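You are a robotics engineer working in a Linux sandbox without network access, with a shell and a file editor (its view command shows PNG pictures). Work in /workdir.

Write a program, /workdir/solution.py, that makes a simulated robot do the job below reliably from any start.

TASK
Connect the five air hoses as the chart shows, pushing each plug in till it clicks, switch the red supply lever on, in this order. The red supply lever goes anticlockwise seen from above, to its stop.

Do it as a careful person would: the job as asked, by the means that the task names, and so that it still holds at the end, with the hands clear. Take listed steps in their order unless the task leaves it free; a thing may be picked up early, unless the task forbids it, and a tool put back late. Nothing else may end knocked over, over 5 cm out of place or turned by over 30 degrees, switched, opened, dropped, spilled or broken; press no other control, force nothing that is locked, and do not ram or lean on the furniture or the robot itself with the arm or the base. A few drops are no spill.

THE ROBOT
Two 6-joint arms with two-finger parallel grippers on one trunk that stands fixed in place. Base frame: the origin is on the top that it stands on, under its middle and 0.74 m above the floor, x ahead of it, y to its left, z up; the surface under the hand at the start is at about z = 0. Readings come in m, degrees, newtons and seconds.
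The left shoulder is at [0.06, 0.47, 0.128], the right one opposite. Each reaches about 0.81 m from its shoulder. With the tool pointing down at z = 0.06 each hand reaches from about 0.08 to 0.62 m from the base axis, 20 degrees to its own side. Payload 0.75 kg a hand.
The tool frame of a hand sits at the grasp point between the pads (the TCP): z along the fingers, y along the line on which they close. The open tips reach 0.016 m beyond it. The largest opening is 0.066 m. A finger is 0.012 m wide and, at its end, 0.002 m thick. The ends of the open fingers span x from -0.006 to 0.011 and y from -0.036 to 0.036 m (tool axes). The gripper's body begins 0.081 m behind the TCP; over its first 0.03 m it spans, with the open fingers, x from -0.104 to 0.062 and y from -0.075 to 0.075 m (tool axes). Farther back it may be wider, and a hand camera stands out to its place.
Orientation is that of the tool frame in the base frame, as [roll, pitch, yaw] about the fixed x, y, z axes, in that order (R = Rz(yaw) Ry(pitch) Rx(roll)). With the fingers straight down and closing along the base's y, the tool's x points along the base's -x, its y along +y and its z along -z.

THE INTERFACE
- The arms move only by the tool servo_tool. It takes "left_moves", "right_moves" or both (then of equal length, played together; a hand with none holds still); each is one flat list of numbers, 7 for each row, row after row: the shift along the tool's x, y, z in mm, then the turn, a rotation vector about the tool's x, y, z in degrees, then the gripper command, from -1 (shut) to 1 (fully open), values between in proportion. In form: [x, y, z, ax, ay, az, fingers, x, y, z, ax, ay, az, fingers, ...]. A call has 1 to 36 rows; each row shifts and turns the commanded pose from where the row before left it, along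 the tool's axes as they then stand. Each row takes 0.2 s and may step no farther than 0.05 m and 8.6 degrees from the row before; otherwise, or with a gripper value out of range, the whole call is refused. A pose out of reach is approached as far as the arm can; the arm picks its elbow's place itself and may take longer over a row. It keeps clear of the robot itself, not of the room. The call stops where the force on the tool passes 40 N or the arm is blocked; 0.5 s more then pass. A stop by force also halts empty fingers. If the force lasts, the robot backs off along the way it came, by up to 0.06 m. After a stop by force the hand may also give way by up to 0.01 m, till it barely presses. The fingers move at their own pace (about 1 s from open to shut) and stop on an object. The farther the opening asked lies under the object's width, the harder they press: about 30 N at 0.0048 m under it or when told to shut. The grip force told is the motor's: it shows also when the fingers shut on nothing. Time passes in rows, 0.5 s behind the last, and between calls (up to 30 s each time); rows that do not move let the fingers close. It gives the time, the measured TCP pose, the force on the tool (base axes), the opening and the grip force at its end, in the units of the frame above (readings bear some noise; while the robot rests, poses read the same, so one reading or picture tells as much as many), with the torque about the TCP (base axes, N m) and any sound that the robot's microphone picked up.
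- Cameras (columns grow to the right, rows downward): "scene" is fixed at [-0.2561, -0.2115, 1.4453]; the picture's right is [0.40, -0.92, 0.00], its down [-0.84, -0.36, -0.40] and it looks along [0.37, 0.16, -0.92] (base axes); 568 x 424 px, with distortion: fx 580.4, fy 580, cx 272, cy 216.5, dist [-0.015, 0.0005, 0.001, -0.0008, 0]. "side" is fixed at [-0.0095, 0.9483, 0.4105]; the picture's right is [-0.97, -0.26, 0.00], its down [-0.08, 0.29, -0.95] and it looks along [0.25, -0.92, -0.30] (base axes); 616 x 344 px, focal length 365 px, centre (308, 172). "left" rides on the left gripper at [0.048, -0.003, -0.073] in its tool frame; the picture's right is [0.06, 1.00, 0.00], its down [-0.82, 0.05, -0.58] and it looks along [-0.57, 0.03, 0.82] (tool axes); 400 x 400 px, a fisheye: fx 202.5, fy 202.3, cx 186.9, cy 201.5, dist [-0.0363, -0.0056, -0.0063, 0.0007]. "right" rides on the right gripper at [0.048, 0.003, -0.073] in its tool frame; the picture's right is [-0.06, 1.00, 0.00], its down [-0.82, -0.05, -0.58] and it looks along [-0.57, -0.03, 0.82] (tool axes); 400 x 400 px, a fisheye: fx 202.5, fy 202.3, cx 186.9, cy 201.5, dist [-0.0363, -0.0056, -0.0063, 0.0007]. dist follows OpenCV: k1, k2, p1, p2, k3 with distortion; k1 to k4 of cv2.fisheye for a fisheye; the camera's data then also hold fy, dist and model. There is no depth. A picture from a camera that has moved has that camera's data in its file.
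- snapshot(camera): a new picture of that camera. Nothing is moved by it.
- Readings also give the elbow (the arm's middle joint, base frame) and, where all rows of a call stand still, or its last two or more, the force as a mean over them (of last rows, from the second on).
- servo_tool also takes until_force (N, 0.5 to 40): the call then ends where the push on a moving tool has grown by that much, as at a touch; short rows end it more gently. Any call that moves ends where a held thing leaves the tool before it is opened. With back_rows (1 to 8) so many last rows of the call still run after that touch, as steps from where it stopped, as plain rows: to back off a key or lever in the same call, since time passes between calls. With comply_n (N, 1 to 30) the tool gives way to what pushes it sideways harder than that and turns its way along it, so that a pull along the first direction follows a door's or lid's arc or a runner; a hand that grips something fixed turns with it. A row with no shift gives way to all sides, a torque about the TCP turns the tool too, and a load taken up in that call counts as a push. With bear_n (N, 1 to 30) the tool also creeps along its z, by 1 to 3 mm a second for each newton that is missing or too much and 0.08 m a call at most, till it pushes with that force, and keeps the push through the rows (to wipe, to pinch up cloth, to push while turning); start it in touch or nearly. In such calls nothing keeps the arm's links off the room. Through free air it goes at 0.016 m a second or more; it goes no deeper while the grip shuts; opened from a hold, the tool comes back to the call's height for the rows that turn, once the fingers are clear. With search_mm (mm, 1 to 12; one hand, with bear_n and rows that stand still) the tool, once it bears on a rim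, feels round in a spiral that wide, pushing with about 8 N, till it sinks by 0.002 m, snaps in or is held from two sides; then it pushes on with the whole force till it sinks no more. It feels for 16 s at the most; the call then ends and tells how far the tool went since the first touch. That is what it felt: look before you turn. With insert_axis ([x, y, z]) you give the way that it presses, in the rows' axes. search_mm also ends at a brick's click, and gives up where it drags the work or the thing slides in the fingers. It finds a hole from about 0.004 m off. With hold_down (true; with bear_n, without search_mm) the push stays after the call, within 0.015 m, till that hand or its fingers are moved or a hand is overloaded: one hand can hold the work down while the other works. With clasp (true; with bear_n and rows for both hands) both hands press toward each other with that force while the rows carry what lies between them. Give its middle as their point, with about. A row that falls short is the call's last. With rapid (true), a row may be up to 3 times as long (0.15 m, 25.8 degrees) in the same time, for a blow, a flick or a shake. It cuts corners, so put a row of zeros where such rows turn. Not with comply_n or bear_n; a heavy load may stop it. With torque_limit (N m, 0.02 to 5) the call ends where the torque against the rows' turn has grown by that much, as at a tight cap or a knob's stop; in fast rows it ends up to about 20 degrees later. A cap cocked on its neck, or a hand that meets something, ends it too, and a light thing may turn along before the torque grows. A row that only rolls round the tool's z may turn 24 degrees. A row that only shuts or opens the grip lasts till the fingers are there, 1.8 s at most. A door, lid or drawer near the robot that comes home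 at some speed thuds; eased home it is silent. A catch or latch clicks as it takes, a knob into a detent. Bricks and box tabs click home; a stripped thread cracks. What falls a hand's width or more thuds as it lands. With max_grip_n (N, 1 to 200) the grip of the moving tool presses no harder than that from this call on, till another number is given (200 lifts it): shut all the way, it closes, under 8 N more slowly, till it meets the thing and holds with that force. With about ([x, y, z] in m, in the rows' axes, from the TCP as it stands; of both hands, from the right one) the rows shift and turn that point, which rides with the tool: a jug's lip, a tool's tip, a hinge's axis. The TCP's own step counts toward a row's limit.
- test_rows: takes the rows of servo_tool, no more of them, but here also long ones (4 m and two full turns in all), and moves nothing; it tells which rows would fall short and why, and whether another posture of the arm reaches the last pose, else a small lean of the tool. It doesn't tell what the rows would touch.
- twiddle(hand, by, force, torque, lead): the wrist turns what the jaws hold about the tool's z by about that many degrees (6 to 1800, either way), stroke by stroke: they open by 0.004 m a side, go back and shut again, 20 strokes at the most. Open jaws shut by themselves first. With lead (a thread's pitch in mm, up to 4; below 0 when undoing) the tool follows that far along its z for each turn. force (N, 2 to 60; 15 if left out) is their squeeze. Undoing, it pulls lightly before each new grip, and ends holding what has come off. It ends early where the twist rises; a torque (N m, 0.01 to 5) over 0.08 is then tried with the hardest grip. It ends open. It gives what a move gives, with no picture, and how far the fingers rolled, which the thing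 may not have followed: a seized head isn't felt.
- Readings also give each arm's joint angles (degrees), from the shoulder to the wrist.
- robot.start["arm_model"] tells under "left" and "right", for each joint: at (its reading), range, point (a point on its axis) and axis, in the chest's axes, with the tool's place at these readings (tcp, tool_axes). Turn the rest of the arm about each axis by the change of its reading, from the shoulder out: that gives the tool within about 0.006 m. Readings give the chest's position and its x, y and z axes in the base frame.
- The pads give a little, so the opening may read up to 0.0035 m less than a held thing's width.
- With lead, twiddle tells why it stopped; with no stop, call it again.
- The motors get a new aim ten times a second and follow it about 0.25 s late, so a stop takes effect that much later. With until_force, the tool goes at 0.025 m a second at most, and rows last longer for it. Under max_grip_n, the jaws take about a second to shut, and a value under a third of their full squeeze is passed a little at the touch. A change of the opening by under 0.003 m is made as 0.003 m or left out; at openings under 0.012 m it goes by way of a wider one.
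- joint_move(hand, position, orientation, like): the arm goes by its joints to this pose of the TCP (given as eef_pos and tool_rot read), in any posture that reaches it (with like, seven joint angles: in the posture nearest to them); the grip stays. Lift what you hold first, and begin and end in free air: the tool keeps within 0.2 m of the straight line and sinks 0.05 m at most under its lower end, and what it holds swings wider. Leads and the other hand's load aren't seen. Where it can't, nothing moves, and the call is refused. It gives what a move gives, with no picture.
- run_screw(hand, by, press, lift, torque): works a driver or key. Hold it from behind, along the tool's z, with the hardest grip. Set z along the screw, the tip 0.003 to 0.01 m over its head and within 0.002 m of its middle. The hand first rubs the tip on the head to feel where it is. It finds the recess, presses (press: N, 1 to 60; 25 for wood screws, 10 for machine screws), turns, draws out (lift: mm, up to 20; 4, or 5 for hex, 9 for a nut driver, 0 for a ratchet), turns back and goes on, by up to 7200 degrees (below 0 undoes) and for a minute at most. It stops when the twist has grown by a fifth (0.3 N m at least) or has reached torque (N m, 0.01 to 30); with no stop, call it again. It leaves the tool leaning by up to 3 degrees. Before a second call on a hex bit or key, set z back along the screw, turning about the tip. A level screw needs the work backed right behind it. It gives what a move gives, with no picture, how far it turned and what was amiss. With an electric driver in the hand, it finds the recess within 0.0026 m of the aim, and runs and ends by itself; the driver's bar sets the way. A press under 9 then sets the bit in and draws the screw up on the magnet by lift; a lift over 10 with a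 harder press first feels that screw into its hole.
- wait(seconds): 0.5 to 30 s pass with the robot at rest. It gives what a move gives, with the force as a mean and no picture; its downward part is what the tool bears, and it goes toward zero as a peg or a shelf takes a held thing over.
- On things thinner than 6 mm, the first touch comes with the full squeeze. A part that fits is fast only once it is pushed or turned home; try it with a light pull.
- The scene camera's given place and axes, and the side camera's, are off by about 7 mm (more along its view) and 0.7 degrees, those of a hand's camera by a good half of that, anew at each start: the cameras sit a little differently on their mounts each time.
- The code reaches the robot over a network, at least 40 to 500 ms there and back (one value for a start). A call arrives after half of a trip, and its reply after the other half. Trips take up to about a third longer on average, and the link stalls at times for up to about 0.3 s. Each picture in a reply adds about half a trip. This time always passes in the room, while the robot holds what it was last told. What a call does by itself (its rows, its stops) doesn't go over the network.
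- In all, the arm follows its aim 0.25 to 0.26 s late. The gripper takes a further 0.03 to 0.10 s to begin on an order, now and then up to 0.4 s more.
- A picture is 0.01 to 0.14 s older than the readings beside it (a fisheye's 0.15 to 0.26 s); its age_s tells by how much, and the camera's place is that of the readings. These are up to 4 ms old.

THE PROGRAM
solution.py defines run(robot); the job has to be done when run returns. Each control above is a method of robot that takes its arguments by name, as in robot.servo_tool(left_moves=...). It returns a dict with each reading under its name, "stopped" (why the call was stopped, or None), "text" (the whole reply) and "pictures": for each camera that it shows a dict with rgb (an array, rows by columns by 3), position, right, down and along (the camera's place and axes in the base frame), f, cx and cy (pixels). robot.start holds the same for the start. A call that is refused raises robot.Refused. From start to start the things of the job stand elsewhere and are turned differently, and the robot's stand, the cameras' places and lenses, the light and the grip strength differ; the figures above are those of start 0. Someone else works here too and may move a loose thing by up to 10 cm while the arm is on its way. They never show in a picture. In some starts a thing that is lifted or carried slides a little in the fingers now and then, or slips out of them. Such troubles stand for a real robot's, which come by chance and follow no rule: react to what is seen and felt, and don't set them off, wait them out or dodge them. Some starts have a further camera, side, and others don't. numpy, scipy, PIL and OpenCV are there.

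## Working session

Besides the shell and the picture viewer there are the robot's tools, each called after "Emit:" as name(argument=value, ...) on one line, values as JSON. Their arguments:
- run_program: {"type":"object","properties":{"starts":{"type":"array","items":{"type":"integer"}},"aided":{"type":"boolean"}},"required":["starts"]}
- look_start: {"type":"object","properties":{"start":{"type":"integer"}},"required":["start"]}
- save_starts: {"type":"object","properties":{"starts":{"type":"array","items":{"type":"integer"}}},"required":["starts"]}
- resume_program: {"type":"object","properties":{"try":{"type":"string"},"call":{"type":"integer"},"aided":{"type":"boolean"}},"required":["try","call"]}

Start 0 reads:
time: 0.0
left_eef_pos: [0.2682, 0.2306, 0.3163]
left_tool_rot: [179.4, -0.6, 179.9]
left_ft_force: [0.2, -0.3, -0.5]
left_torque: [0.01, 0.03, 0.01]
left_gripper_width: 0.066
left_gripper_force: 0.0
left_joint angles: [48.9, -5.2, 0.0, 79.0, 0.1, 107.1, 48.8]
left_elbow: [0.0812, 0.446, 0.4322]
right_eef_pos: [0.3009, -0.4703, 0.3248]
right_tool_rot: [-179.9, -0.7, -179.9]
right_ft_force: [-0.4, 0.2, -0.3]
right_torque: [0.0, -0.02, 0.0]
right_gripper_width: 0.066
right_gripper_force: 0.1
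right_joint angles: [0.0, -19.1, 0.0, 90.9, -0.1, 108.9, -0.2]
right_elbow: [0.0181, -0.4698, 0.4311]
chest position: [-0.0001, 0.0, 0.1282]
chest axes: [[1.0, 0.0, 0.0], [0.0, 1.0, 0.0], [0.0, 0.0, 1.0]]
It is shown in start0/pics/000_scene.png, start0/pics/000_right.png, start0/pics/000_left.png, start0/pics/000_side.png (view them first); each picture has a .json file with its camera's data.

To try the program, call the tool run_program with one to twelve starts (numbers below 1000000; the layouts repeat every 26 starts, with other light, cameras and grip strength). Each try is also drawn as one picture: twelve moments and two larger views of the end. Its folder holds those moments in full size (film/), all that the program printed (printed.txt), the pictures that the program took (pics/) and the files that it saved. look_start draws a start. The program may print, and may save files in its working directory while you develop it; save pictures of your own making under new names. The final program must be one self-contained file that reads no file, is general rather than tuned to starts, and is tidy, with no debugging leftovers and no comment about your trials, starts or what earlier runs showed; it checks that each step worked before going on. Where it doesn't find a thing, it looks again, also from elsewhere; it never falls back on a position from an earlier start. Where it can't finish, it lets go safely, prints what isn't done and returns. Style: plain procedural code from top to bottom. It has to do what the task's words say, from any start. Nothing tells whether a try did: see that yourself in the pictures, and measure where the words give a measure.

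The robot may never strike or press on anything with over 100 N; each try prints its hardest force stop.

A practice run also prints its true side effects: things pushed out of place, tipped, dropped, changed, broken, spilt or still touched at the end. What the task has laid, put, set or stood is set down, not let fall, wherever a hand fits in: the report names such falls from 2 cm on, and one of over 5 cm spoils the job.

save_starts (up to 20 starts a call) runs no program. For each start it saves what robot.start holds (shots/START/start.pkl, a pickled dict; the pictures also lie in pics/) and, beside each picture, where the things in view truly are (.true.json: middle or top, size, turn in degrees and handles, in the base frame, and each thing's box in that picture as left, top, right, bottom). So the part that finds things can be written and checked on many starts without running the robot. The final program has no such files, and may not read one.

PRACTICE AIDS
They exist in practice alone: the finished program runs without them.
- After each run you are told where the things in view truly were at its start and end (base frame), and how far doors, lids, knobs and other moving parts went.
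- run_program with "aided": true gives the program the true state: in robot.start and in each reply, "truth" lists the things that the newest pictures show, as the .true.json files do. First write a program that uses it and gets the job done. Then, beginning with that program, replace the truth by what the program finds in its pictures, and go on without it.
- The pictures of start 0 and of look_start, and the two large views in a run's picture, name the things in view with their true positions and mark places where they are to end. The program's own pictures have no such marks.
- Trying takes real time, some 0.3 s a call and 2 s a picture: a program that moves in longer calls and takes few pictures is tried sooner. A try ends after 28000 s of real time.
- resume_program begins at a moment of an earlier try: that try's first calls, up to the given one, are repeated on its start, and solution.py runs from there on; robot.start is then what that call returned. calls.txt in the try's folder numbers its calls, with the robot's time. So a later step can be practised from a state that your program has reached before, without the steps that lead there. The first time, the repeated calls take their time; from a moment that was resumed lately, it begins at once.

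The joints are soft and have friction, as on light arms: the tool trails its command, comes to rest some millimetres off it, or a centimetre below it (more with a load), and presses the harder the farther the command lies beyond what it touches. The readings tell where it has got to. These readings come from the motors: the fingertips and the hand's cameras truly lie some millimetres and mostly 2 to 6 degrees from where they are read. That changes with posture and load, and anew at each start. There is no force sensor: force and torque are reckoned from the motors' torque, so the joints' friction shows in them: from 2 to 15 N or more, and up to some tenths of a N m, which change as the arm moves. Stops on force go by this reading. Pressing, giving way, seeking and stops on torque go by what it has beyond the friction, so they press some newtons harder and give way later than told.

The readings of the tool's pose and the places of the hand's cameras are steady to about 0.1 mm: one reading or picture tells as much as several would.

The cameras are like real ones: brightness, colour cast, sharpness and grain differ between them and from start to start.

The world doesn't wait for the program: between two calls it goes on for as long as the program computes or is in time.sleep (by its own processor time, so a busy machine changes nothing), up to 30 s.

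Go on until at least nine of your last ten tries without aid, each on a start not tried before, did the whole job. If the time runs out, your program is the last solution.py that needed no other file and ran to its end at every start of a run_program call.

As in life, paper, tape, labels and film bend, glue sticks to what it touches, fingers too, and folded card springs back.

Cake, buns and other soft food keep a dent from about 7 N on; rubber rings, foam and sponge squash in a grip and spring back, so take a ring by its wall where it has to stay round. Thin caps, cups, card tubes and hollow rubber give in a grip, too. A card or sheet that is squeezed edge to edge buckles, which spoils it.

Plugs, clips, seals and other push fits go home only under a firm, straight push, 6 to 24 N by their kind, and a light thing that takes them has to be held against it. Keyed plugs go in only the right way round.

```bash
cd /workdir; ls -laR . | head -50; for f in start0/pics/*.json; do echo $f; cat $f; echo; done
```

```text
.:
total 16
drwxr-xr-x  4 agent agent 4096 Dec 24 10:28 .
drwxr-xr-x 22 root  root  4096 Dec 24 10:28 ..
drwxr-xr-x  2 agent agent 4096 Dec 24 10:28 pics
drwxr-xr-x  3 agent agent 4096 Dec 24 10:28 start0

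./pics:
total 8
drwxr-xr-x 2 agent agent 4096 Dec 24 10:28 .
drwxr-xr-x 4 agent agent 4096 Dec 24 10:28 ..

./start0:
total 12
drwxr-xr-x 3 agent agent 4096 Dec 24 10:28 .
drwxr-xr-x 4 agent agent 4096 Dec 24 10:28 ..
drwxr-xr-x 2 agent agent 4096 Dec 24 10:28 pics

./start0/pics:
total 1076
drwxr-xr-x 2 agent agent   4096 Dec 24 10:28 .
drwxr-xr-x 3 agent agent   4096 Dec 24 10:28 ..
-rw-r--r-- 1 agent agent    275 Jan  1  1970 000_left.json
-rw-r--r-- 1 agent agent 227322 Jan  1  1970 000_left.png
-rw-r--r-- 1 agent agent    278 Jan  1  1970 000_right.json
-rw-r--r-- 1 agent agent 198517 Jan  1  1970 000_right.png
-rw-r--r-- 1 agent agent    277 Jan  1  1970 000_scene.json
-rw-r--r-- 1 agent agent 320560 Jan  1  1970 000_scene.png
-rw-r--r-- 1 agent agent    200 Jan  1  1970 000_side.json
-rw-r--r-- 1 agent agent 321318 Jan  1  1970 000_side.png
start0/pics/000_left.json
{"position": [0.2211, 0.227, 0.3903], "right": [-0.0579, 0.9983, 0.0114], "down": [0.8235, 0.0413, 0.5658], "along": [0.5643, 0.0421, -0.8244], "f": 202.5, "cx": 186.9, "cy": 201.5, "fy": 202.3, "dist": [-0.0363, -0.0056, -0.0063, 0.0007], "model": "fisheye", "age_s": 0.205}
start0/pics/000_right.json
{"position": [0.2535, -0.4681, 0.3991], "right": [0.0577, 0.9983, -0.0017], "down": [0.8247, -0.0467, 0.5637], "along": [0.5627, -0.0339, -0.826], "f": 202.5, "cx": 186.9, "cy": 201.5, "fy": 202.3, "dist": [-0.0363, -0.0056, -0.0063, 0.0007], "model": "fisheye", "age_s": 0.168}
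start0/pics/000_scene.json
{"position": [-0.2561, -0.2115, 1.4453], "right": [0.3974, -0.9177, 0.0], "down": [-0.8418, -0.3645, -0.3981], "along": [0.3653, 0.1582, -0.9174], "f": 580.4, "cx": 272.0, "cy": 216.5, "fy": 580.0, "dist": [-0.015, 0.0005, 0.001, -0.0008, 0], "model": "radial", "age_s": 0.031}
start0/pics/000_side.json
{"position": [-0.0095, 0.9483, 0.4105], "right": [-0.9657, -0.2597, 0.0], "down": [-0.0784, 0.2915, -0.9533], "along": [0.2476, -0.9206, -0.3019], "f": 365.4, "cx": 308.0, "cy": 172.0, "age_s": 0.038}
```

View /workdir/start0/pics/000_scene.png

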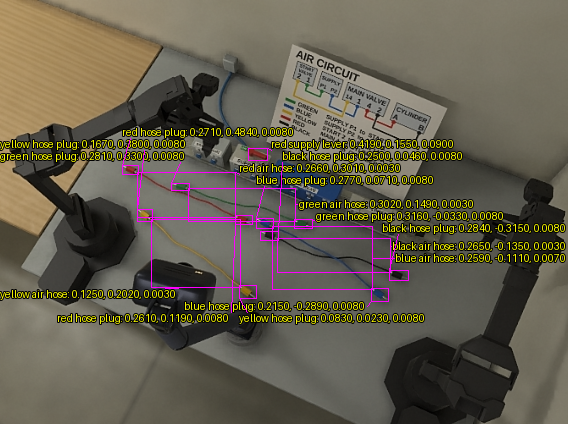

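View /workdir/start0/pics/000_right.png

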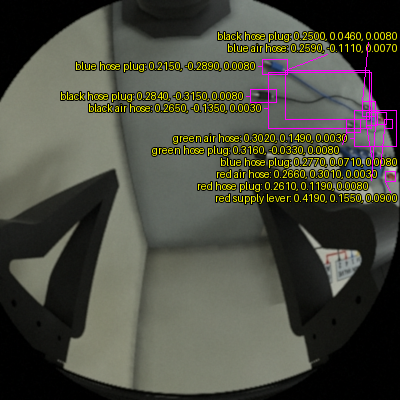

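View /workdir/start0/pics/000_left.png

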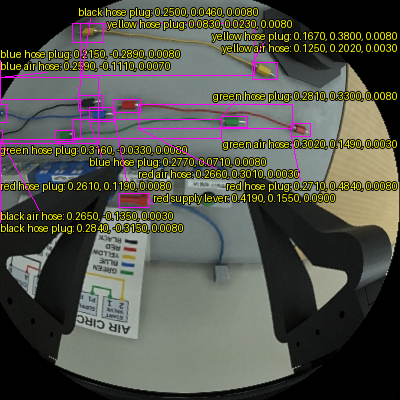

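View /workdir/start0/pics/000_side.png

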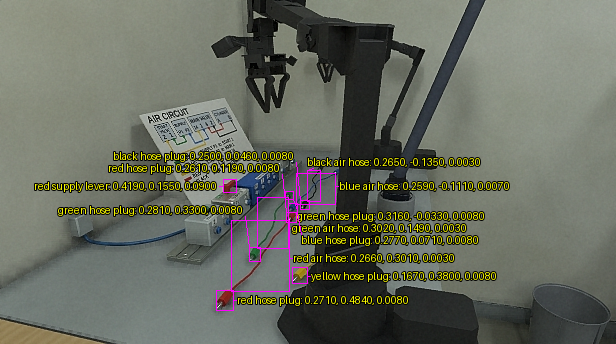

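Emit:
save_starts(starts=[0,1,2,3,4,5,6,7,8,9,10,11,12])

```text
shots/0: start.pkl, pics/000_scene.true.json, pics/000_right.true.json, pics/000_left.true.json, pics/000_side.true.json
shots/1: start.pkl, pics/000_scene.true.json, pics/000_right.true.json, pics/000_left.true.json, pics/000_side.true.json
shots/2: start.pkl, pics/000_scene.true.json, pics/000_right.true.json, pics/000_left.true.json, pics/000_side.true.json
shots/3: start.pkl, pics/000_scene.true.json, pics/000_right.true.json, pics/000_left.true.json, pics/000_side.true.json
shots/4: start.pkl, pics/000_scene.true.json, pics/000_right.true.json, pics/000_left.true.json, pics/000_side.true.json
shots/5: start.pkl, pics/000_scene.true.json, pics/000_right.true.json, pics/000_left.true.json, pics/000_side.true.json
shots/6: start.pkl, pics/000_scene.true.json, pics/000_right.true.json, pics/000_left.true.json, pics/000_side.true.json
shots/7: start.pkl, pics/000_scene.true.json, pics/000_right.true.json, pics/000_left.true.json, pics/000_side.true.json
shots/8: start.pkl, pics/000_scene.true.json, pics/000_right.true.json, pics/000_left.true.json, pics/000_side.true.json
shots/9: start.pkl, pics/000_scene.true.json, pics/000_right.true.json, pics/000_left.true.json, pics/000_side.true.json
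shots/10: start.pkl, pics/000_scene.true.json, pics/000_right.true.json, pics/000_left.true.json, pics/000_side.true.json
shots/11: start.pkl, pics/000_scene.true.json, pics/000_right.true.json, pics/000_left.true.json, pics/000_side.true.json
shots/12: start.pkl, pics/000_scene.true.json, pics/000_right.true.json, pics/000_left.true.json, pics/000_side.true.json
```

```bash
cd /workdir; ls -la shots/0 shots/0/pics; cat shots/0/pics/000_scene.true.json; echo; python3 -c "
import pickle
d=pickle.load(open('shots/0/start.pkl','rb'))
for k,v in d.items():
    if k=='pictures':
        for c,p in v.items(): print(c,{a:(b if a!='rgb' else b.shape) for a,b in p.items()})
    else: print(k,':',v)
"; nproc; free -g; python3 -c "
import cv2,numpy,scipy,PIL,sys;print(cv2.__version__,numpy.__version__,scipy.__version__,PIL.__version__,sys.version)"; pip list 2>/dev/null; fc-list | head -30
```

```text
shots/0:
total 2284
drwxr-xr-x  3 agent agent    4096 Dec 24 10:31 .
drwxr-xr-x 15 agent agent    4096 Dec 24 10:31 ..
drwxr-xr-x  2 agent agent    4096 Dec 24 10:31 pics
-rw-r--r--  1 agent agent 2323548 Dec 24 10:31 start.pkl

shots/0/pics:
total 1044
drwxr-xr-x 2 agent agent   4096 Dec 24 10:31 .
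drwxr-xr-x 3 agent agent   4096 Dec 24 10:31 ..
-rw-r--r-- 1 agent agent    275 Jan  1  1970 000_left.json
-rw-r--r-- 1 agent agent 208689 Jan  1  1970 000_left.png
-rw-r--r-- 1 agent agent   3051 Jan  1  1970 000_left.true.json
-rw-r--r-- 1 agent agent    278 Jan  1  1970 000_right.json
-rw-r--r-- 1 agent agent 187261 Jan  1  1970 000_right.png
-rw-r--r-- 1 agent agent   2928 Jan  1  1970 000_right.true.json
-rw-r--r-- 1 agent agent    277 Jan  1  1970 000_scene.json
-rw-r--r-- 1 agent agent 310690 Jan  1  1970 000_scene.png
-rw-r--r-- 1 agent agent   3078 Jan  1  1970 000_scene.true.json
-rw-r--r-- 1 agent agent    200 Jan  1  1970 000_side.json
-rw-r--r-- 1 agent agent 316464 Jan  1  1970 000_side.png
-rw-r--r-- 1 agent agent   2962 Jan  1  1970 000_side.true.json
{"time_s": 0.0, "things": [{"name": "green air hose", "centre": [0.302, 0.149, 0.003], "corners": [[0.284, 0.303, 0.008], [0.316, -0.006, 0.008], [0.316, -0.006, 0.008], [0.284, 0.303, 0.008]], "top_z": 0.008, "box": [188, 188, 295, 221]}, {"name": "green hose plug", "centre": [0.281, 0.33, 0.008], "size": [0.016, 0.018, 0.042], "yaw": 100.0, "tilt": 90, "foot_top_z": [0.0, 0.016], "box": [171, 183, 189, 190]}, {"name": "green hose plug", "centre": [0.316, -0.033, 0.008], "size": [0.016, 0.018, 0.042], "yaw": -90.0, "tilt": 90, "foot_top_z": [0.0, 0.016], "box": [294, 219, 312, 228]}, {"name": "blue air hose", "centre": [0.259, -0.111, 0.007], "corners": [[0.222, -0.262, 0.008], [0.222, -0.262, 0.008], [0.275, 0.045, 0.008], [0.275, 0.045, 0.008]], "top_z": 0.011, "box": [272, 226, 372, 289]}, {"name": "blue hose plug", "centre": [0.277, 0.071, 0.008], "size": [0.016, 0.018, 0.042], "yaw": 177.0, "tilt": 90, "foot_top_z": [-0.004, 0.02], "box": [256, 218, 273, 228]}, {"name": "blue hose plug", "centre": [0.215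, -0.289, 0.008], "size": [0.016, 0.018, 0.042], "yaw": -14.0, "tilt": 90, "foot_top_z": [-0.004, 0.02], "box": [371, 288, 388, 301]}, {"name": "yellow air hose", "centre": [0.125, 0.202, 0.003], "corners": [[0.089, 0.05, 0.008], [0.089, 0.05, 0.008], [0.161, 0.353, 0.008], [0.161, 0.353, 0.008]], "top_z": 0.008, "box": [151, 219, 240, 287]}, {"name": "yellow hose plug", "centre": [0.167, 0.38, 0.008], "size": [0.016, 0.018, 0.042], "yaw": 33.0, "tilt": 90, "foot_top_z": [0.0, 0.016], "box": [137, 209, 152, 221]}, {"name": "yellow hose plug", "centre": [0.083, 0.023, 0.008], "size": [0.016, 0.018, 0.042], "yaw": 47.0, "tilt": 90, "foot_top_z": [0.0, 0.016], "box": [239, 285, 256, 298]}, {"name": "red air hose", "centre": [0.266, 0.301, 0.003], "corners": [[0.271, 0.457, 0.008], [0.261, 0.146, 0.008], [0.261, 0.146, 0.008], [0.271, 0.457, 0.008]], "top_z": 0.008, "box": [137, 172, 235, 217]}, {"name": "red hose plug", "centre": [0.271, 0.484, 0.008], "size": [0.016, 0.018, 0.042], "yaw": 57.0, "tilt": 90, "foot_top_z": [0.0, 0.016], "box": [122, 165, 138, 174]}, {"name": "red hose plug", "centre": [0.261, 0.119, 0.008], "size": [0.016, 0.018, 0.042], "yaw": 42.0, "tilt": 90, "foot_top_z": [0.0, 0.016], "box": [235, 215, 252, 224]}, {"name": "black air hose", "centre": [0.265, -0.135, 0.003], "corners": [[0.25, 0.019, 0.008], [0.284, -0.288, 0.008], [0.284, -0.288, 0.008], [0.25, 0.019, 0.008]], "top_z": 0.008, "box": [277, 238, 390, 272]}, {"name": "black hose plug", "centre": [0.25, 0.046, 0.008], "size": [0.016, 0.018, 0.042], "yaw": 128.0, "tilt": 90, "foot_top_z": [0.0, 0.016], "box": [260, 231, 278, 240]}, {"name": "black hose plug", "centre": [0.284, -0.315, 0.008], "size": [0.016, 0.018, 0.042], "yaw": 79.0, "tilt": 90, "foot_top_z": [0.0, 0.016], "box": [389, 270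, 408, 280]}, {"name": "red supply lever", "centre": [0.419, 0.155, 0.09], "handles": [[0.419, 0.141, 0.091]], "moves": "turns", "axis": [0.0, 0.0, 1.0], "pivot": [0.419, 0.169, 0.09], "now": 0.0, "shut_open": [0.0, 90.0], "box": [248, 148, 267, 160]}]}
stopped : None
text : time: 0.0
left_eef_pos: [0.2682, 0.2306, 0.3163]
left_tool_rot: [179.4, -0.6, 179.9]
left_ft_force: [0.2, -0.3, -0.5]
left_torque: [0.01, 0.03, 0.01]
left_gripper_width: 0.066
left_gripper_force: 0.0
left_joint angles: [48.9, -5.2, 0.0, 79.0, 0.1, 107.1, 48.8]
left_elbow: [0.0812, 0.446, 0.4322]
right_eef_pos: [0.3009, -0.4703, 0.3248]
right_tool_rot: [-179.9, -0.7, -179.9]
right_ft_force: [-0.4, 0.2, -0.3]
right_torque: [0.0, -0.02, 0.0]
right_gripper_width: 0.066
right_gripper_force: 0.1
right_joint angles: [0.0, -19.1, 0.0, 90.9, -0.1, 108.9, -0.2]
right_elbow: [0.0181, -0.4698, 0.4311]
chest position: [-0.0001, 0.0, 0.1282]
chest axes: [[1.0, 0.0, 0.0], [0.0, 1.0, 0.0], [0.0, 0.0, 1.0]]
time : 0.0
left_eef_pos : [0.2682, 0.2306, 0.3163]
left_tool_rot : [179.4, -0.6, 179.9]
left_ft_force : [0.2, -0.3, -0.5]
left_torque : [0.01, 0.03, 0.01]
left_gripper_width : 0.066
left_gripper_force : 0.0
left_joint angles : [48.9, -5.2, 0.0, 79.0, 0.1, 107.1, 48.8]
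left_elbow : [0.0812, 0.446, 0.4322]
right_eef_pos : [0.3009, -0.4703, 0.3248]
right_tool_rot : [-179.9, -0.7, -179.9]
right_ft_force : [-0.4, 0.2, -0.3]
right_torque : [0.0, -0.02, 0.0]
right_gripper_width : 0.066
right_gripper_force : 0.1
right_joint angles : [0.0, -19.1, 0.0, 90.9, -0.1, 108.9, -0.2]
right_elbow : [0.0181, -0.4698, 0.4311]
chest position : [-0.0001, 0.0, 0.1282]
chest axes : [[1.0, 0.0, 0.0], [0.0, 1.0, 0.0], [0.0, 0.0, 1.0]]
scene {'position': array([-0.2561, -0.2115,  1.4453]), 'right': array([ 0.3974, -0.9177,  0.    ]), 'down': array([-0.8418, -0.3645, -0.3981]), 'along': array([ 0.3653,  0.1582, -0.9174]), 'f': 580.4, 'cx': 272.0, 'cy': 216.5, 'fy': 580.0, 'dist': array([-0.015 ,  0.0005,  0.001 , -0.0008,  0.    ]), 'model': 'radial', 'age_s': 0.031, 'rgb': (424, 568, 3)}
right {'position': array([ 0.2535, -0.4681,  0.3991]), 'right': array([ 0.0577,  0.9983, -0.0017]), 'down': array([ 0.8247, -0.0467,  0.5637]), 'along': array([ 0.5627, -0.0339, -0.826 ]), 'f': 202.5, 'cx': 186.9, 'cy': 201.5, 'fy': 202.3, 'dist': array([-0.0363, -0.0056, -0.0063,  0.0007]), 'model': 'fisheye', 'age_s': 0.168, 'rgb': (400, 400, 3)}
left {'position': array([0.2211, 0.227 , 0.3903]), 'right': array([-0.0579,  0.9983,  0.0114]), 'down': array([0.8235, 0.0413, 0.5658]), 'along': array([ 0.5643,  0.0421, -0.8244]), 'f': 202.5, 'cx': 186.9, 'cy': 201.5, 'fy': 202.3, 'dist': array([-0.0363, -0.0056, -0.0063,  0.0007]), 'model': 'fisheye', 'age_s': 0.205, 'rgb': (400, 400, 3)}
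side {'position': array([-0.0095,  0.9483,  0.4105]), 'right': array([-0.9657, -0.2597,  0.    ]), 'down': array([-0.0784,  0.2915, -0.9533]), 'along': array([ 0.2476, -0.9206, -0.3019]), 'f': 365.4, 'cx': 308.0, 'cy': 172.0, 'age_s': 0.038, 'rgb': (344, 616, 3)}
arm_model : {'left': {'at': [48.94, -5.19, 0.0, 78.95, 0.1, 107.06, 48.81], 'range': [[-175.0, 175.0], [-104.0, 70.0], [0.0, 0.0], [2.0, 178.0], [-175.0, 175.0], [-105.0, 126.0], [-175.0, 175.0]], 'point': [[0.06, 0.47, -0.048], [0.06, 0.47, 0.0], [0.06, 0.47, 0.0], [0.0811, 0.4457, 0.3042], [0.2073, 0.3009, 0.3601], [0.2703, 0.2285, 0.3881], [0.2692, 0.2296, 0.2833]], 'axis': [[0.0, 0.0, -1.0], [0.754, 0.6569, 0.0], [0.0, 0.0, 0.0], [0.754, 0.6569, 0.0], [-0.6307, 0.724, -0.2796], [0.7543, 0.6565, -0.0017], [0.0107, -0.0097, 0.9999]], 'slides': [False, False, False, False, False, False, False], 'tcp': [0.2683, 0.2305, 0.1883], 'tool_axes': [[-0.9999, 0.0019, 0.0099], [0.002, 1.0, 0.0097], [-0.0099, 0.0097, -0.9999]]}, 'right': {'at': [0.03, -19.06, 0.0, 90.88, -0.11, 108.91, -0.18], 'range': [[-175.0, 175.0], [-104.0, 70.0], [0.0, 0.0], [2.0, 178.0], [-175.0, 175.0], [-105.0, 126.0], [-175.0, 175.0]], 'point': [[0.06, -0.47, -0.048], [0.06, -0.47, 0.0], [0.06, -0.47, 0.0], [0.0183, -0.47, 0.303], [0.2083, -0.4699, 0.3654], [0.3034, -0.4699, 0.3966], [0.302, -0.4701, 0.2919]], 'axis': [[0.0, 0.0, 1.0], [-0.0005, 1.0, 0.0], [0.0, 0.0, 0.0], [-0.0005, 1.0, 0.0], [0.9501, 0.0005, 0.3119], [0.0001, 1.0, -0.0018], [-0.0128, -0.0018, -0.9999]], 'slides': [False, False, False, False, False, False, False], 'tcp': [0.3009, -0.4702, 0.1969], 'tool_axes': [[-0.9999, -0.0022, 0.012], [-0.0022, 1.0, -0.0018], [-0.012, -0.0018, -0.9999]]}}
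2
               total        used        free      shared  buff/cache   available
Mem:               3           0           3           0           0           3
Swap:              0           0           0
4.12.0 2.3.5 1.16.1 12.3.0 3.13.15 (main, Aug  5 2026, 12:25:43) [GCC 15.3.0]bash: fc-list: command not found
```

Emit:
save_starts(starts=[13,14,15,16,17,18,19,20,21,22,23,24,25])

```text
shots/13: start.pkl, pics/000_scene.true.json, pics/000_right.true.json, pics/000_left.true.json, pics/000_side.true.json
shots/14: start.pkl, pics/000_scene.true.json, pics/000_right.true.json, pics/000_left.true.json, pics/000_side.true.json
shots/15: start.pkl, pics/000_scene.true.json, pics/000_right.true.json, pics/000_left.true.json, pics/000_side.true.json
shots/16: start.pkl, pics/000_scene.true.json, pics/000_right.true.json, pics/000_left.true.json, pics/000_side.true.json
shots/17: start.pkl, pics/000_scene.true.json, pics/000_right.true.json, pics/000_left.true.json, pics/000_side.true.json
shots/18: start.pkl, pics/000_scene.true.json, pics/000_right.true.json, pics/000_left.true.json, pics/000_side.true.json
shots/19: start.pkl, pics/000_scene.true.json, pics/000_right.true.json, pics/000_left.true.json, pics/000_side.true.json
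shots/20: start.pkl, pics/000_scene.true.json, pics/000_right.true.json, pics/000_left.true.json, pics/000_side.true.json
shots/21: start.pkl, pics/000_scene.true.json, pics/000_right.true.json, pics/000_left.true.json, pics/000_side.true.json
shots/22: start.pkl, pics/000_scene.true.json, pics/000_right.true.json, pics/000_left.true.json, pics/000_side.true.json
shots/23: start.pkl, pics/000_scene.true.json, pics/000_right.true.json, pics/000_left.true.json, pics/000_side.true.json
shots/24: start.pkl, pics/000_scene.true.json, pics/000_right.true.json, pics/000_left.true.json, pics/000_side.true.json
shots/25: start.pkl, pics/000_scene.true.json, pics/000_right.true.json, pics/000_left.true.json, pics/000_side.true.json
```

```bash
cd /workdir; mkdir -p v; cat > util.py <<'E'
import cv2, numpy as np, pickle, json
def load(s):
    return pickle.load(open(f'/workdir/shots/{s}/start.pkl','rb'))
def truth(s,cam='scene'):
    return json.load(open(f'/workdir/shots/{s}/pics/000_{cam}.true.json'))['things']
def save(name,rgb):
    cv2.imwrite('/workdir/v/'+name+'.png',cv2.cvtColor(np.ascontiguousarray(rgb),cv2.COLOR_RGB2BGR))
def up(im,k,interp=cv2.INTER_CUBIC):
    return cv2.resize(im,None,fx=k,fy=k,interpolation=interp)
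def grid(ims,n):
    h=max(i.shape[0] for i in ims); w=max(i.shape[1] for i in ims)
    r=(len(ims)+n-1)//n
    out=np.zeros((r*h,n*w,3),np.uint8)
    for k,i in enumerate(ims):
        out[(k//n)*h:(k//n)*h+i.shape[0],(k%n)*w:(k%n)*w+i.shape[1]]=i
    return out
E
python3 -c "
from util import *
d=load(0)
save('a',up(d['scene']['rgb'][30:330,100:470],4))
save('b',up(d['side']['rgb'][80:330,50:400],4))
save('c',up(d['left']['rgb'],3))
"
```

```text
Traceback (most recent call last):
  File "<string>", line 4, in <module>
    save('a',up(d['scene']['rgb'][30:330,100:470],4))
                ~^^^^^^^^^
KeyError: 'scene'
```

View /workdir/v/a.png

```text
The path /workdir/v/a.png does not exist. Please provide a valid path.
```

View /workdir/v/b.png

```text
The path /workdir/v/b.png does not exist. Please provide a valid path.
```

View /workdir/v/c.png

```text
The path /workdir/v/c.png does not exist. Please provide a valid path.
```

```bash
cd /workdir; python3 -c "
from util import *
d=load(0)['pictures']
save('a',up(d['scene']['rgb'][30:330,100:470],4))
save('b',up(d['side']['rgb'][80:330,50:400],4))
save('c',up(d['left']['rgb'],3))
"
```

```text
(no output)
```

View /workdir/v/a.png

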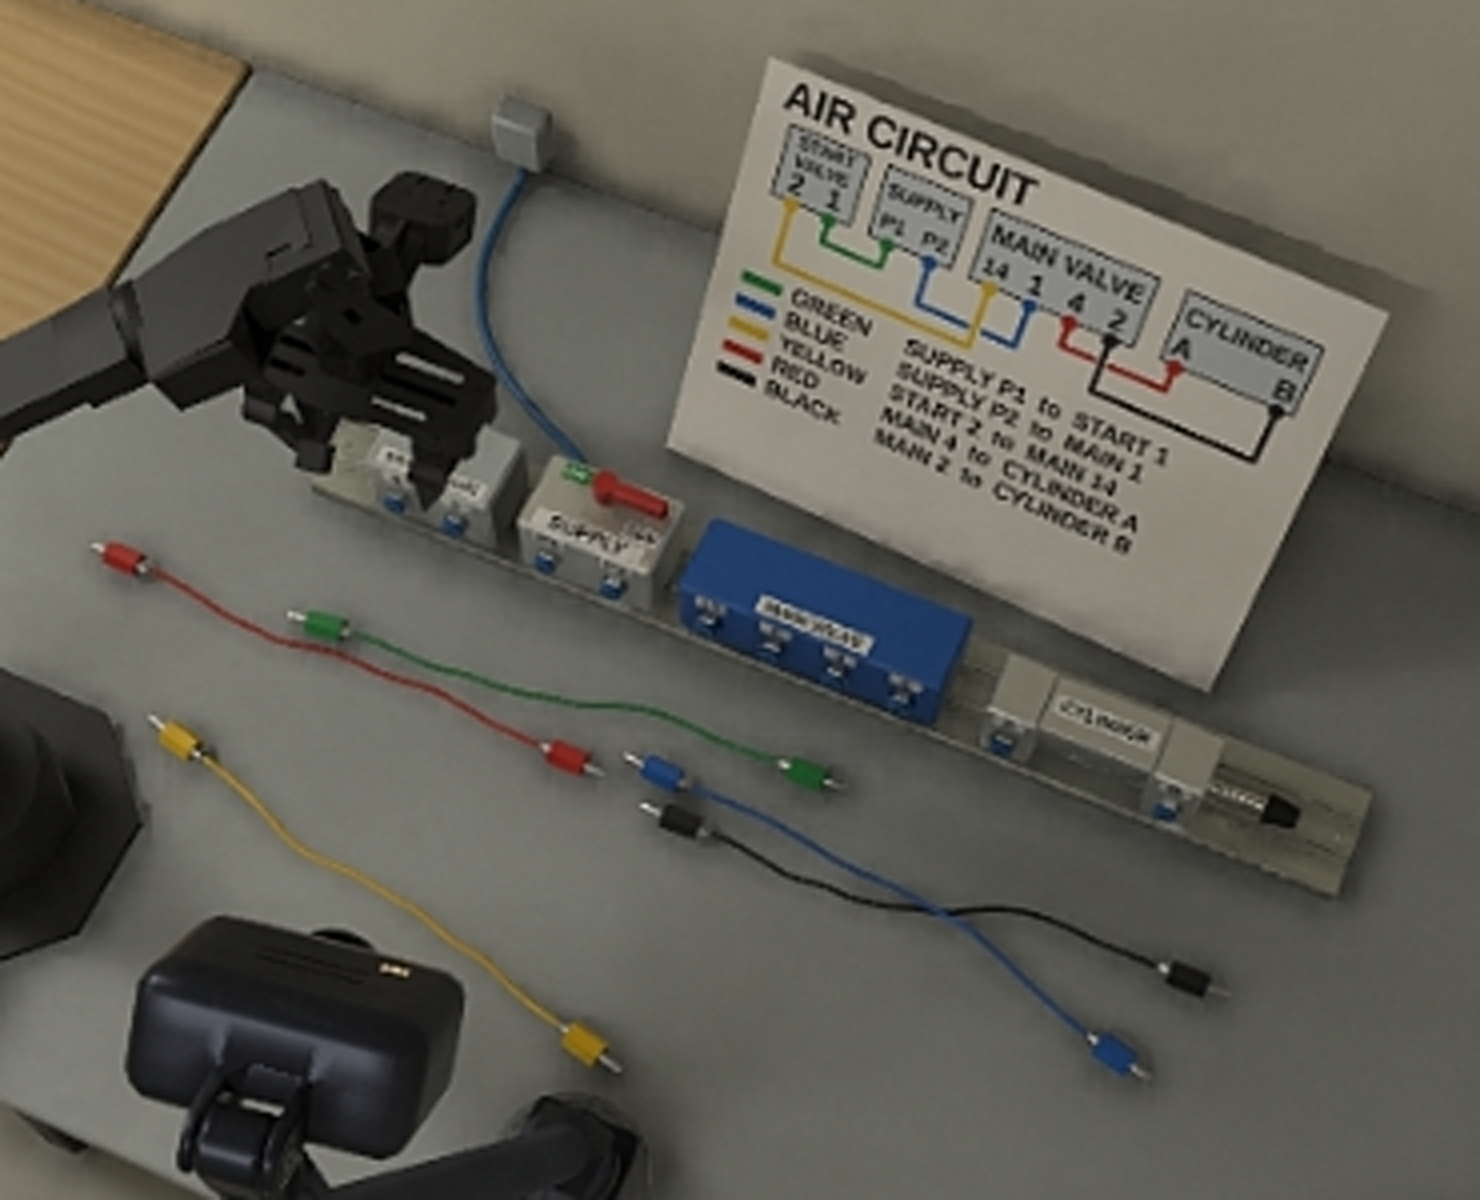

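View /workdir/v/b.png

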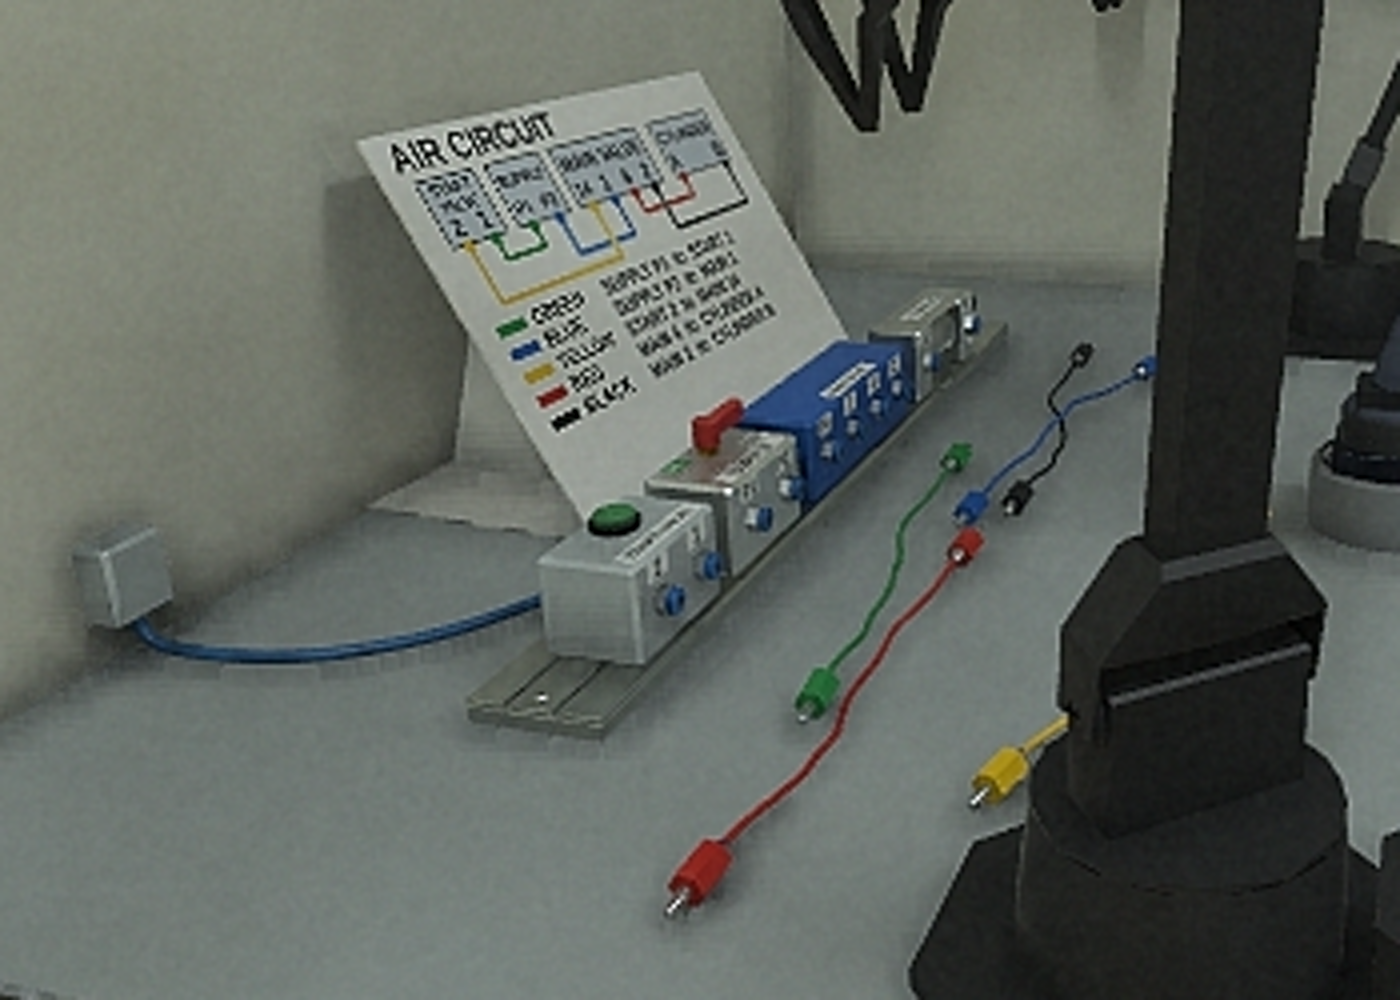

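View /workdir/v/c.png

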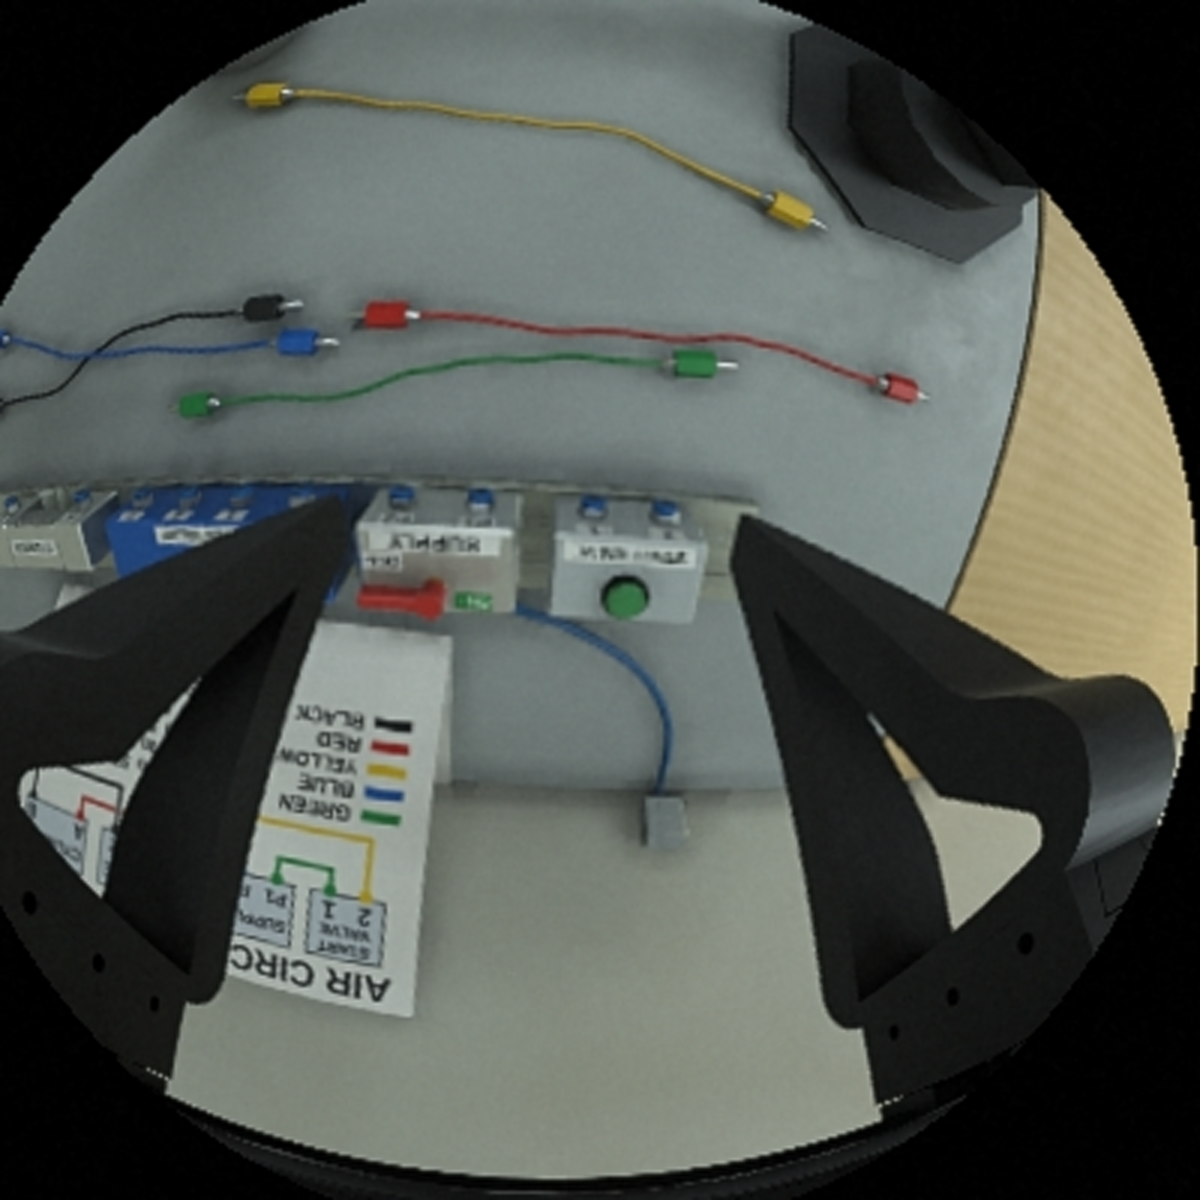

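```bash
cd /workdir; python3 -c "
from util import *
for g in range(5):
    ims=[]
    for s in range(g*6,min(26,g*6+6)):
        im=load(s)['pictures']['scene']['rgb'].copy()
        im=up(im,1.25)
        cv2.putText(im,str(s),(5,25),0,0.9,(255,255,0),2)
        ims.append(im)
    save('g%d'%g,grid(ims,2))
for s in range(26):
    d=load(s)
    p=d['pictures']['scene']
    print(s,list(d['pictures']),p['position'],p['along'],p['f'],p['rgb'].shape,d['left_eef_pos'],d['right_eef_pos'],d['chest position'] if 'chest position' in d else '', d['arm_model']['left']['point'][0])
"
```

```text
0 ['scene', 'right', 'left', 'side'] [-0.2561 -0.2115  1.4453] [ 0.3653  0.1582 -0.9174] 580.4 (424, 568, 3) [0.2682, 0.2306, 0.3163] [0.3009, -0.4703, 0.3248] [-0.0001, 0.0, 0.1282] [0.06, 0.47, -0.048]
1 ['scene', 'right', 'left', 'side'] [-0.0731 -0.0425  1.1658] [ 0.3148 -0.0204 -0.9489] 514.0 (424, 568, 3) [0.3065, 0.1774, 0.3163] [0.3005, -0.4705, 0.3254] [-0.0001, 0.0, 0.128] [0.06, 0.47, -0.048]
2 ['scene', 'right', 'left', 'side'] [-0.1643 -0.1708  1.16  ] [ 0.3646  0.0773 -0.9279] 514.8 (424, 568, 3) [0.2818, 0.2135, 0.3165] [0.3003, -0.4702, 0.3248] [0.0001, -0.0001, 0.1281] [0.06, 0.47, -0.048]
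3 ['scene', 'right', 'left', 'side'] [-0.0628 -0.2877  1.1608] [ 0.2436  0.2295 -0.9423] 473.8 (424, 568, 3) [0.2672, 0.1094, 0.315] [0.2621, -0.121, 0.3156] [-0.0001, 0.0001, 0.1279] [0.06, 0.47, -0.048]
4 ['scene', 'right', 'left', 'side'] [-0.0087 -0.0827  1.1872] [ 0.245   0.0295 -0.9691] 485.7 (424, 568, 3) [0.295, 0.1953, 0.3154] [0.3009, -0.4698, 0.3253] [0.0002, 0.0002, 0.1281] [0.06, 0.47, -0.048]
5 ['scene', 'right', 'left', 'side'] [-0.4184  0.6294  0.5803] [ 0.6274 -0.6375 -0.4472] 580.4 (424, 568, 3) [0.2834, 0.2127, 0.3161] [0.3006, -0.4698, 0.3252] [-0.0001, 0.0001, 0.1279] [0.06, 0.47, -0.048]
6 ['scene', 'right', 'left', 'side'] [-0.0888  0.0017  0.645 ] [ 0.506   0.0121 -0.8625] 308.0 (424, 568, 3) [0.289, 0.2051, 0.3159] [0.3007, -0.4702, 0.3252] [0.0001, 0.0001, 0.128] [0.06, 0.47, -0.048]
7 ['scene', 'right', 'left', 'side'] [0.0206 0.119  1.1858] [ 0.2018 -0.1045 -0.9738] 508.3 (424, 568, 3) [0.2907, 0.2011, 0.3158] [0.3005, -0.4697, 0.3247] [-0.0, -0.0001, 0.1279] [0.06, 0.47, -0.048]
8 ['scene', 'right', 'left', 'side'] [-0.3998  0.6688  0.5567] [ 0.5911 -0.6784 -0.4364] 580.4 (424, 568, 3) [0.3053, 0.1787, 0.3157] [0.3008, -0.4694, 0.3249] [-0.0, -0.0, 0.128] [0.06, 0.47, -0.048]
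9 ['scene', 'right', 'left', 'side'] [-0.0229 -0.0776  1.1766] [ 0.2625  0.0167 -0.9648] 490.3 (424, 568, 3) [0.267, 0.2328, 0.3164] [0.3005, -0.47, 0.3251] [-0.0, -0.0001, 0.1279] [0.06, 0.47, -0.048]
10 ['scene', 'right', 'left', 'side'] [-0.1875 -0.1932  1.4982] [ 0.3128  0.1142 -0.9429] 580.4 (424, 568, 3) [0.3053, 0.1785, 0.3157] [0.3009, -0.4701, 0.3252] [0.0001, -0.0001, 0.1279] [0.06, 0.47, -0.048]
11 ['scene', 'right', 'left', 'side'] [ 0.0148 -0.1851  1.1565] [ 0.2493  0.1076 -0.9624] 468.1 (424, 568, 3) [0.3055, 0.1784, 0.316] [0.3006, -0.4698, 0.3251] [0.0001, 0.0001, 0.1279] [0.06, 0.47, -0.048]
12 ['scene', 'right', 'left', 'side'] [-0.0794 -0.3064  1.179 ] [ 0.2237  0.2651 -0.9379] 480.0 (424, 568, 3) [0.2804, 0.2151, 0.3159] [0.3006, -0.4697, 0.325] [0.0, -0.0, 0.1279] [0.06, 0.47, -0.048]
13 ['scene', 'right', 'left', 'side'] [-0.0378 -0.1603  1.1816] [ 0.2838  0.076  -0.9559] 504.4 (424, 568, 3) [0.2952, 0.1954, 0.3415] [0.3006, -0.47, 0.3252] [0.0001, 0.0001, 0.1281] [0.06, 0.47, -0.048]
14 ['scene', 'right', 'left', 'side'] [-0.0304  0.0654  1.1368] [ 0.282  -0.0224 -0.9591] 567.4 (424, 568, 3) [0.3, 0.1881, 0.3157] [0.2786, -0.0752, 0.3151] [0.0, -0.0001, 0.1281] [0.06, 0.47, -0.048]
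15 ['scene', 'right', 'left', 'side'] [-0.1252 -0.0065  1.1325] [ 0.3706 -0.0438 -0.9277] 511.4 (424, 568, 3) [0.2929, 0.1983, 0.3162] [0.3006, -0.4702, 0.3249] [-0.0002, 0.0001, 0.128] [0.06, 0.47, -0.048]
16 ['scene', 'right', 'left', 'side'] [-0.3029 -0.0339  1.4347] [ 0.4044  0.0527 -0.9131] 580.4 (424, 568, 3) [0.2805, 0.2161, 0.3163] [0.281, -0.0658, 0.3147] [0.0001, -0.0002, 0.128] [0.06, 0.47, -0.048]
17 ['scene', 'right', 'left', 'side'] [-0.0395 -0.1805  1.1482] [ 0.2981  0.1037 -0.9489] 476.6 (424, 568, 3) [0.274, 0.2245, 0.316] [0.3008, -0.4696, 0.325] [-0.0001, 0.0001, 0.1281] [0.06, 0.47, -0.048]
18 ['scene', 'right', 'left', 'side'] [-0.6299  0.6867  0.8686] [ 0.6355 -0.5545 -0.5373] 580.4 (424, 568, 3) [0.2615, 0.1229, 0.315] [0.2624, -0.1207, 0.3149] [-0.0, -0.0001, 0.1281] [0.06, 0.47, -0.048]
19 ['scene', 'right', 'left', 'side'] [-0.2901  0.4476  0.9546] [ 0.5076 -0.4175 -0.7537] 531.9 (424, 568, 3) [0.2764, 0.2218, 0.3163] [0.3008, -0.4699, 0.3252] [-0.0, -0.0001, 0.1281] [0.06, 0.47, -0.048]
20 ['scene', 'right', 'left', 'side'] [-0.125  -0.1496  1.501 ] [ 0.262   0.0671 -0.9627] 580.4 (424, 568, 3) [0.3052, 0.1787, 0.3157] [0.2789, -0.0761, 0.3154] [0.0, -0.0001, 0.1281] [0.06, 0.47, -0.048]
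21 ['scene', 'right', 'left', 'side'] [ 0.0889 -0.0218  1.1957] [ 0.1257  0.0368 -0.9914] 502.4 (424, 568, 3) [0.2878, 0.2056, 0.3159] [0.3005, -0.4702, 0.3251] [-0.0001, 0.0001, 0.128] [0.06, 0.47, -0.048]
22 ['scene', 'right', 'left', 'side'] [0.542  0.4505 1.002 ] [-0.2901 -0.3929 -0.8726] 445.1 (424, 568, 3) [0.2691, 0.2305, 0.3162] [0.2784, -0.0766, 0.3148] [0.0001, 0.0, 0.128] [0.06, 0.47, -0.048]
23 ['scene', 'right', 'left', 'side'] [-0.0116  0.1629  1.2014] [ 0.2421 -0.0916 -0.9659] 569.4 (424, 568, 3) [0.3157, 0.2745, 0.3165] [0.3007, -0.4702, 0.3252] [-0.0001, -0.0, 0.128] [0.06, 0.47, -0.048]
24 ['scene', 'right', 'left', 'side'] [-0.374   0.6423  0.7112] [ 0.5232 -0.6545 -0.5458] 576.9 (424, 568, 3) [0.2998, 0.1881, 0.3157] [0.301, -0.4701, 0.3251] [0.0, 0.0001, 0.128] [0.06, 0.47, -0.048]
25 ['scene', 'right', 'left', 'side'] [-0.3007  0.1284  1.4442] [ 0.3976 -0.0785 -0.9142] 580.4 (424, 568, 3) [0.2716, 0.2274, 0.3166] [0.2812, -0.0677, 0.3148] [-0.0001, 0.0, 0.1282] [0.06, 0.47, -0.048]
```

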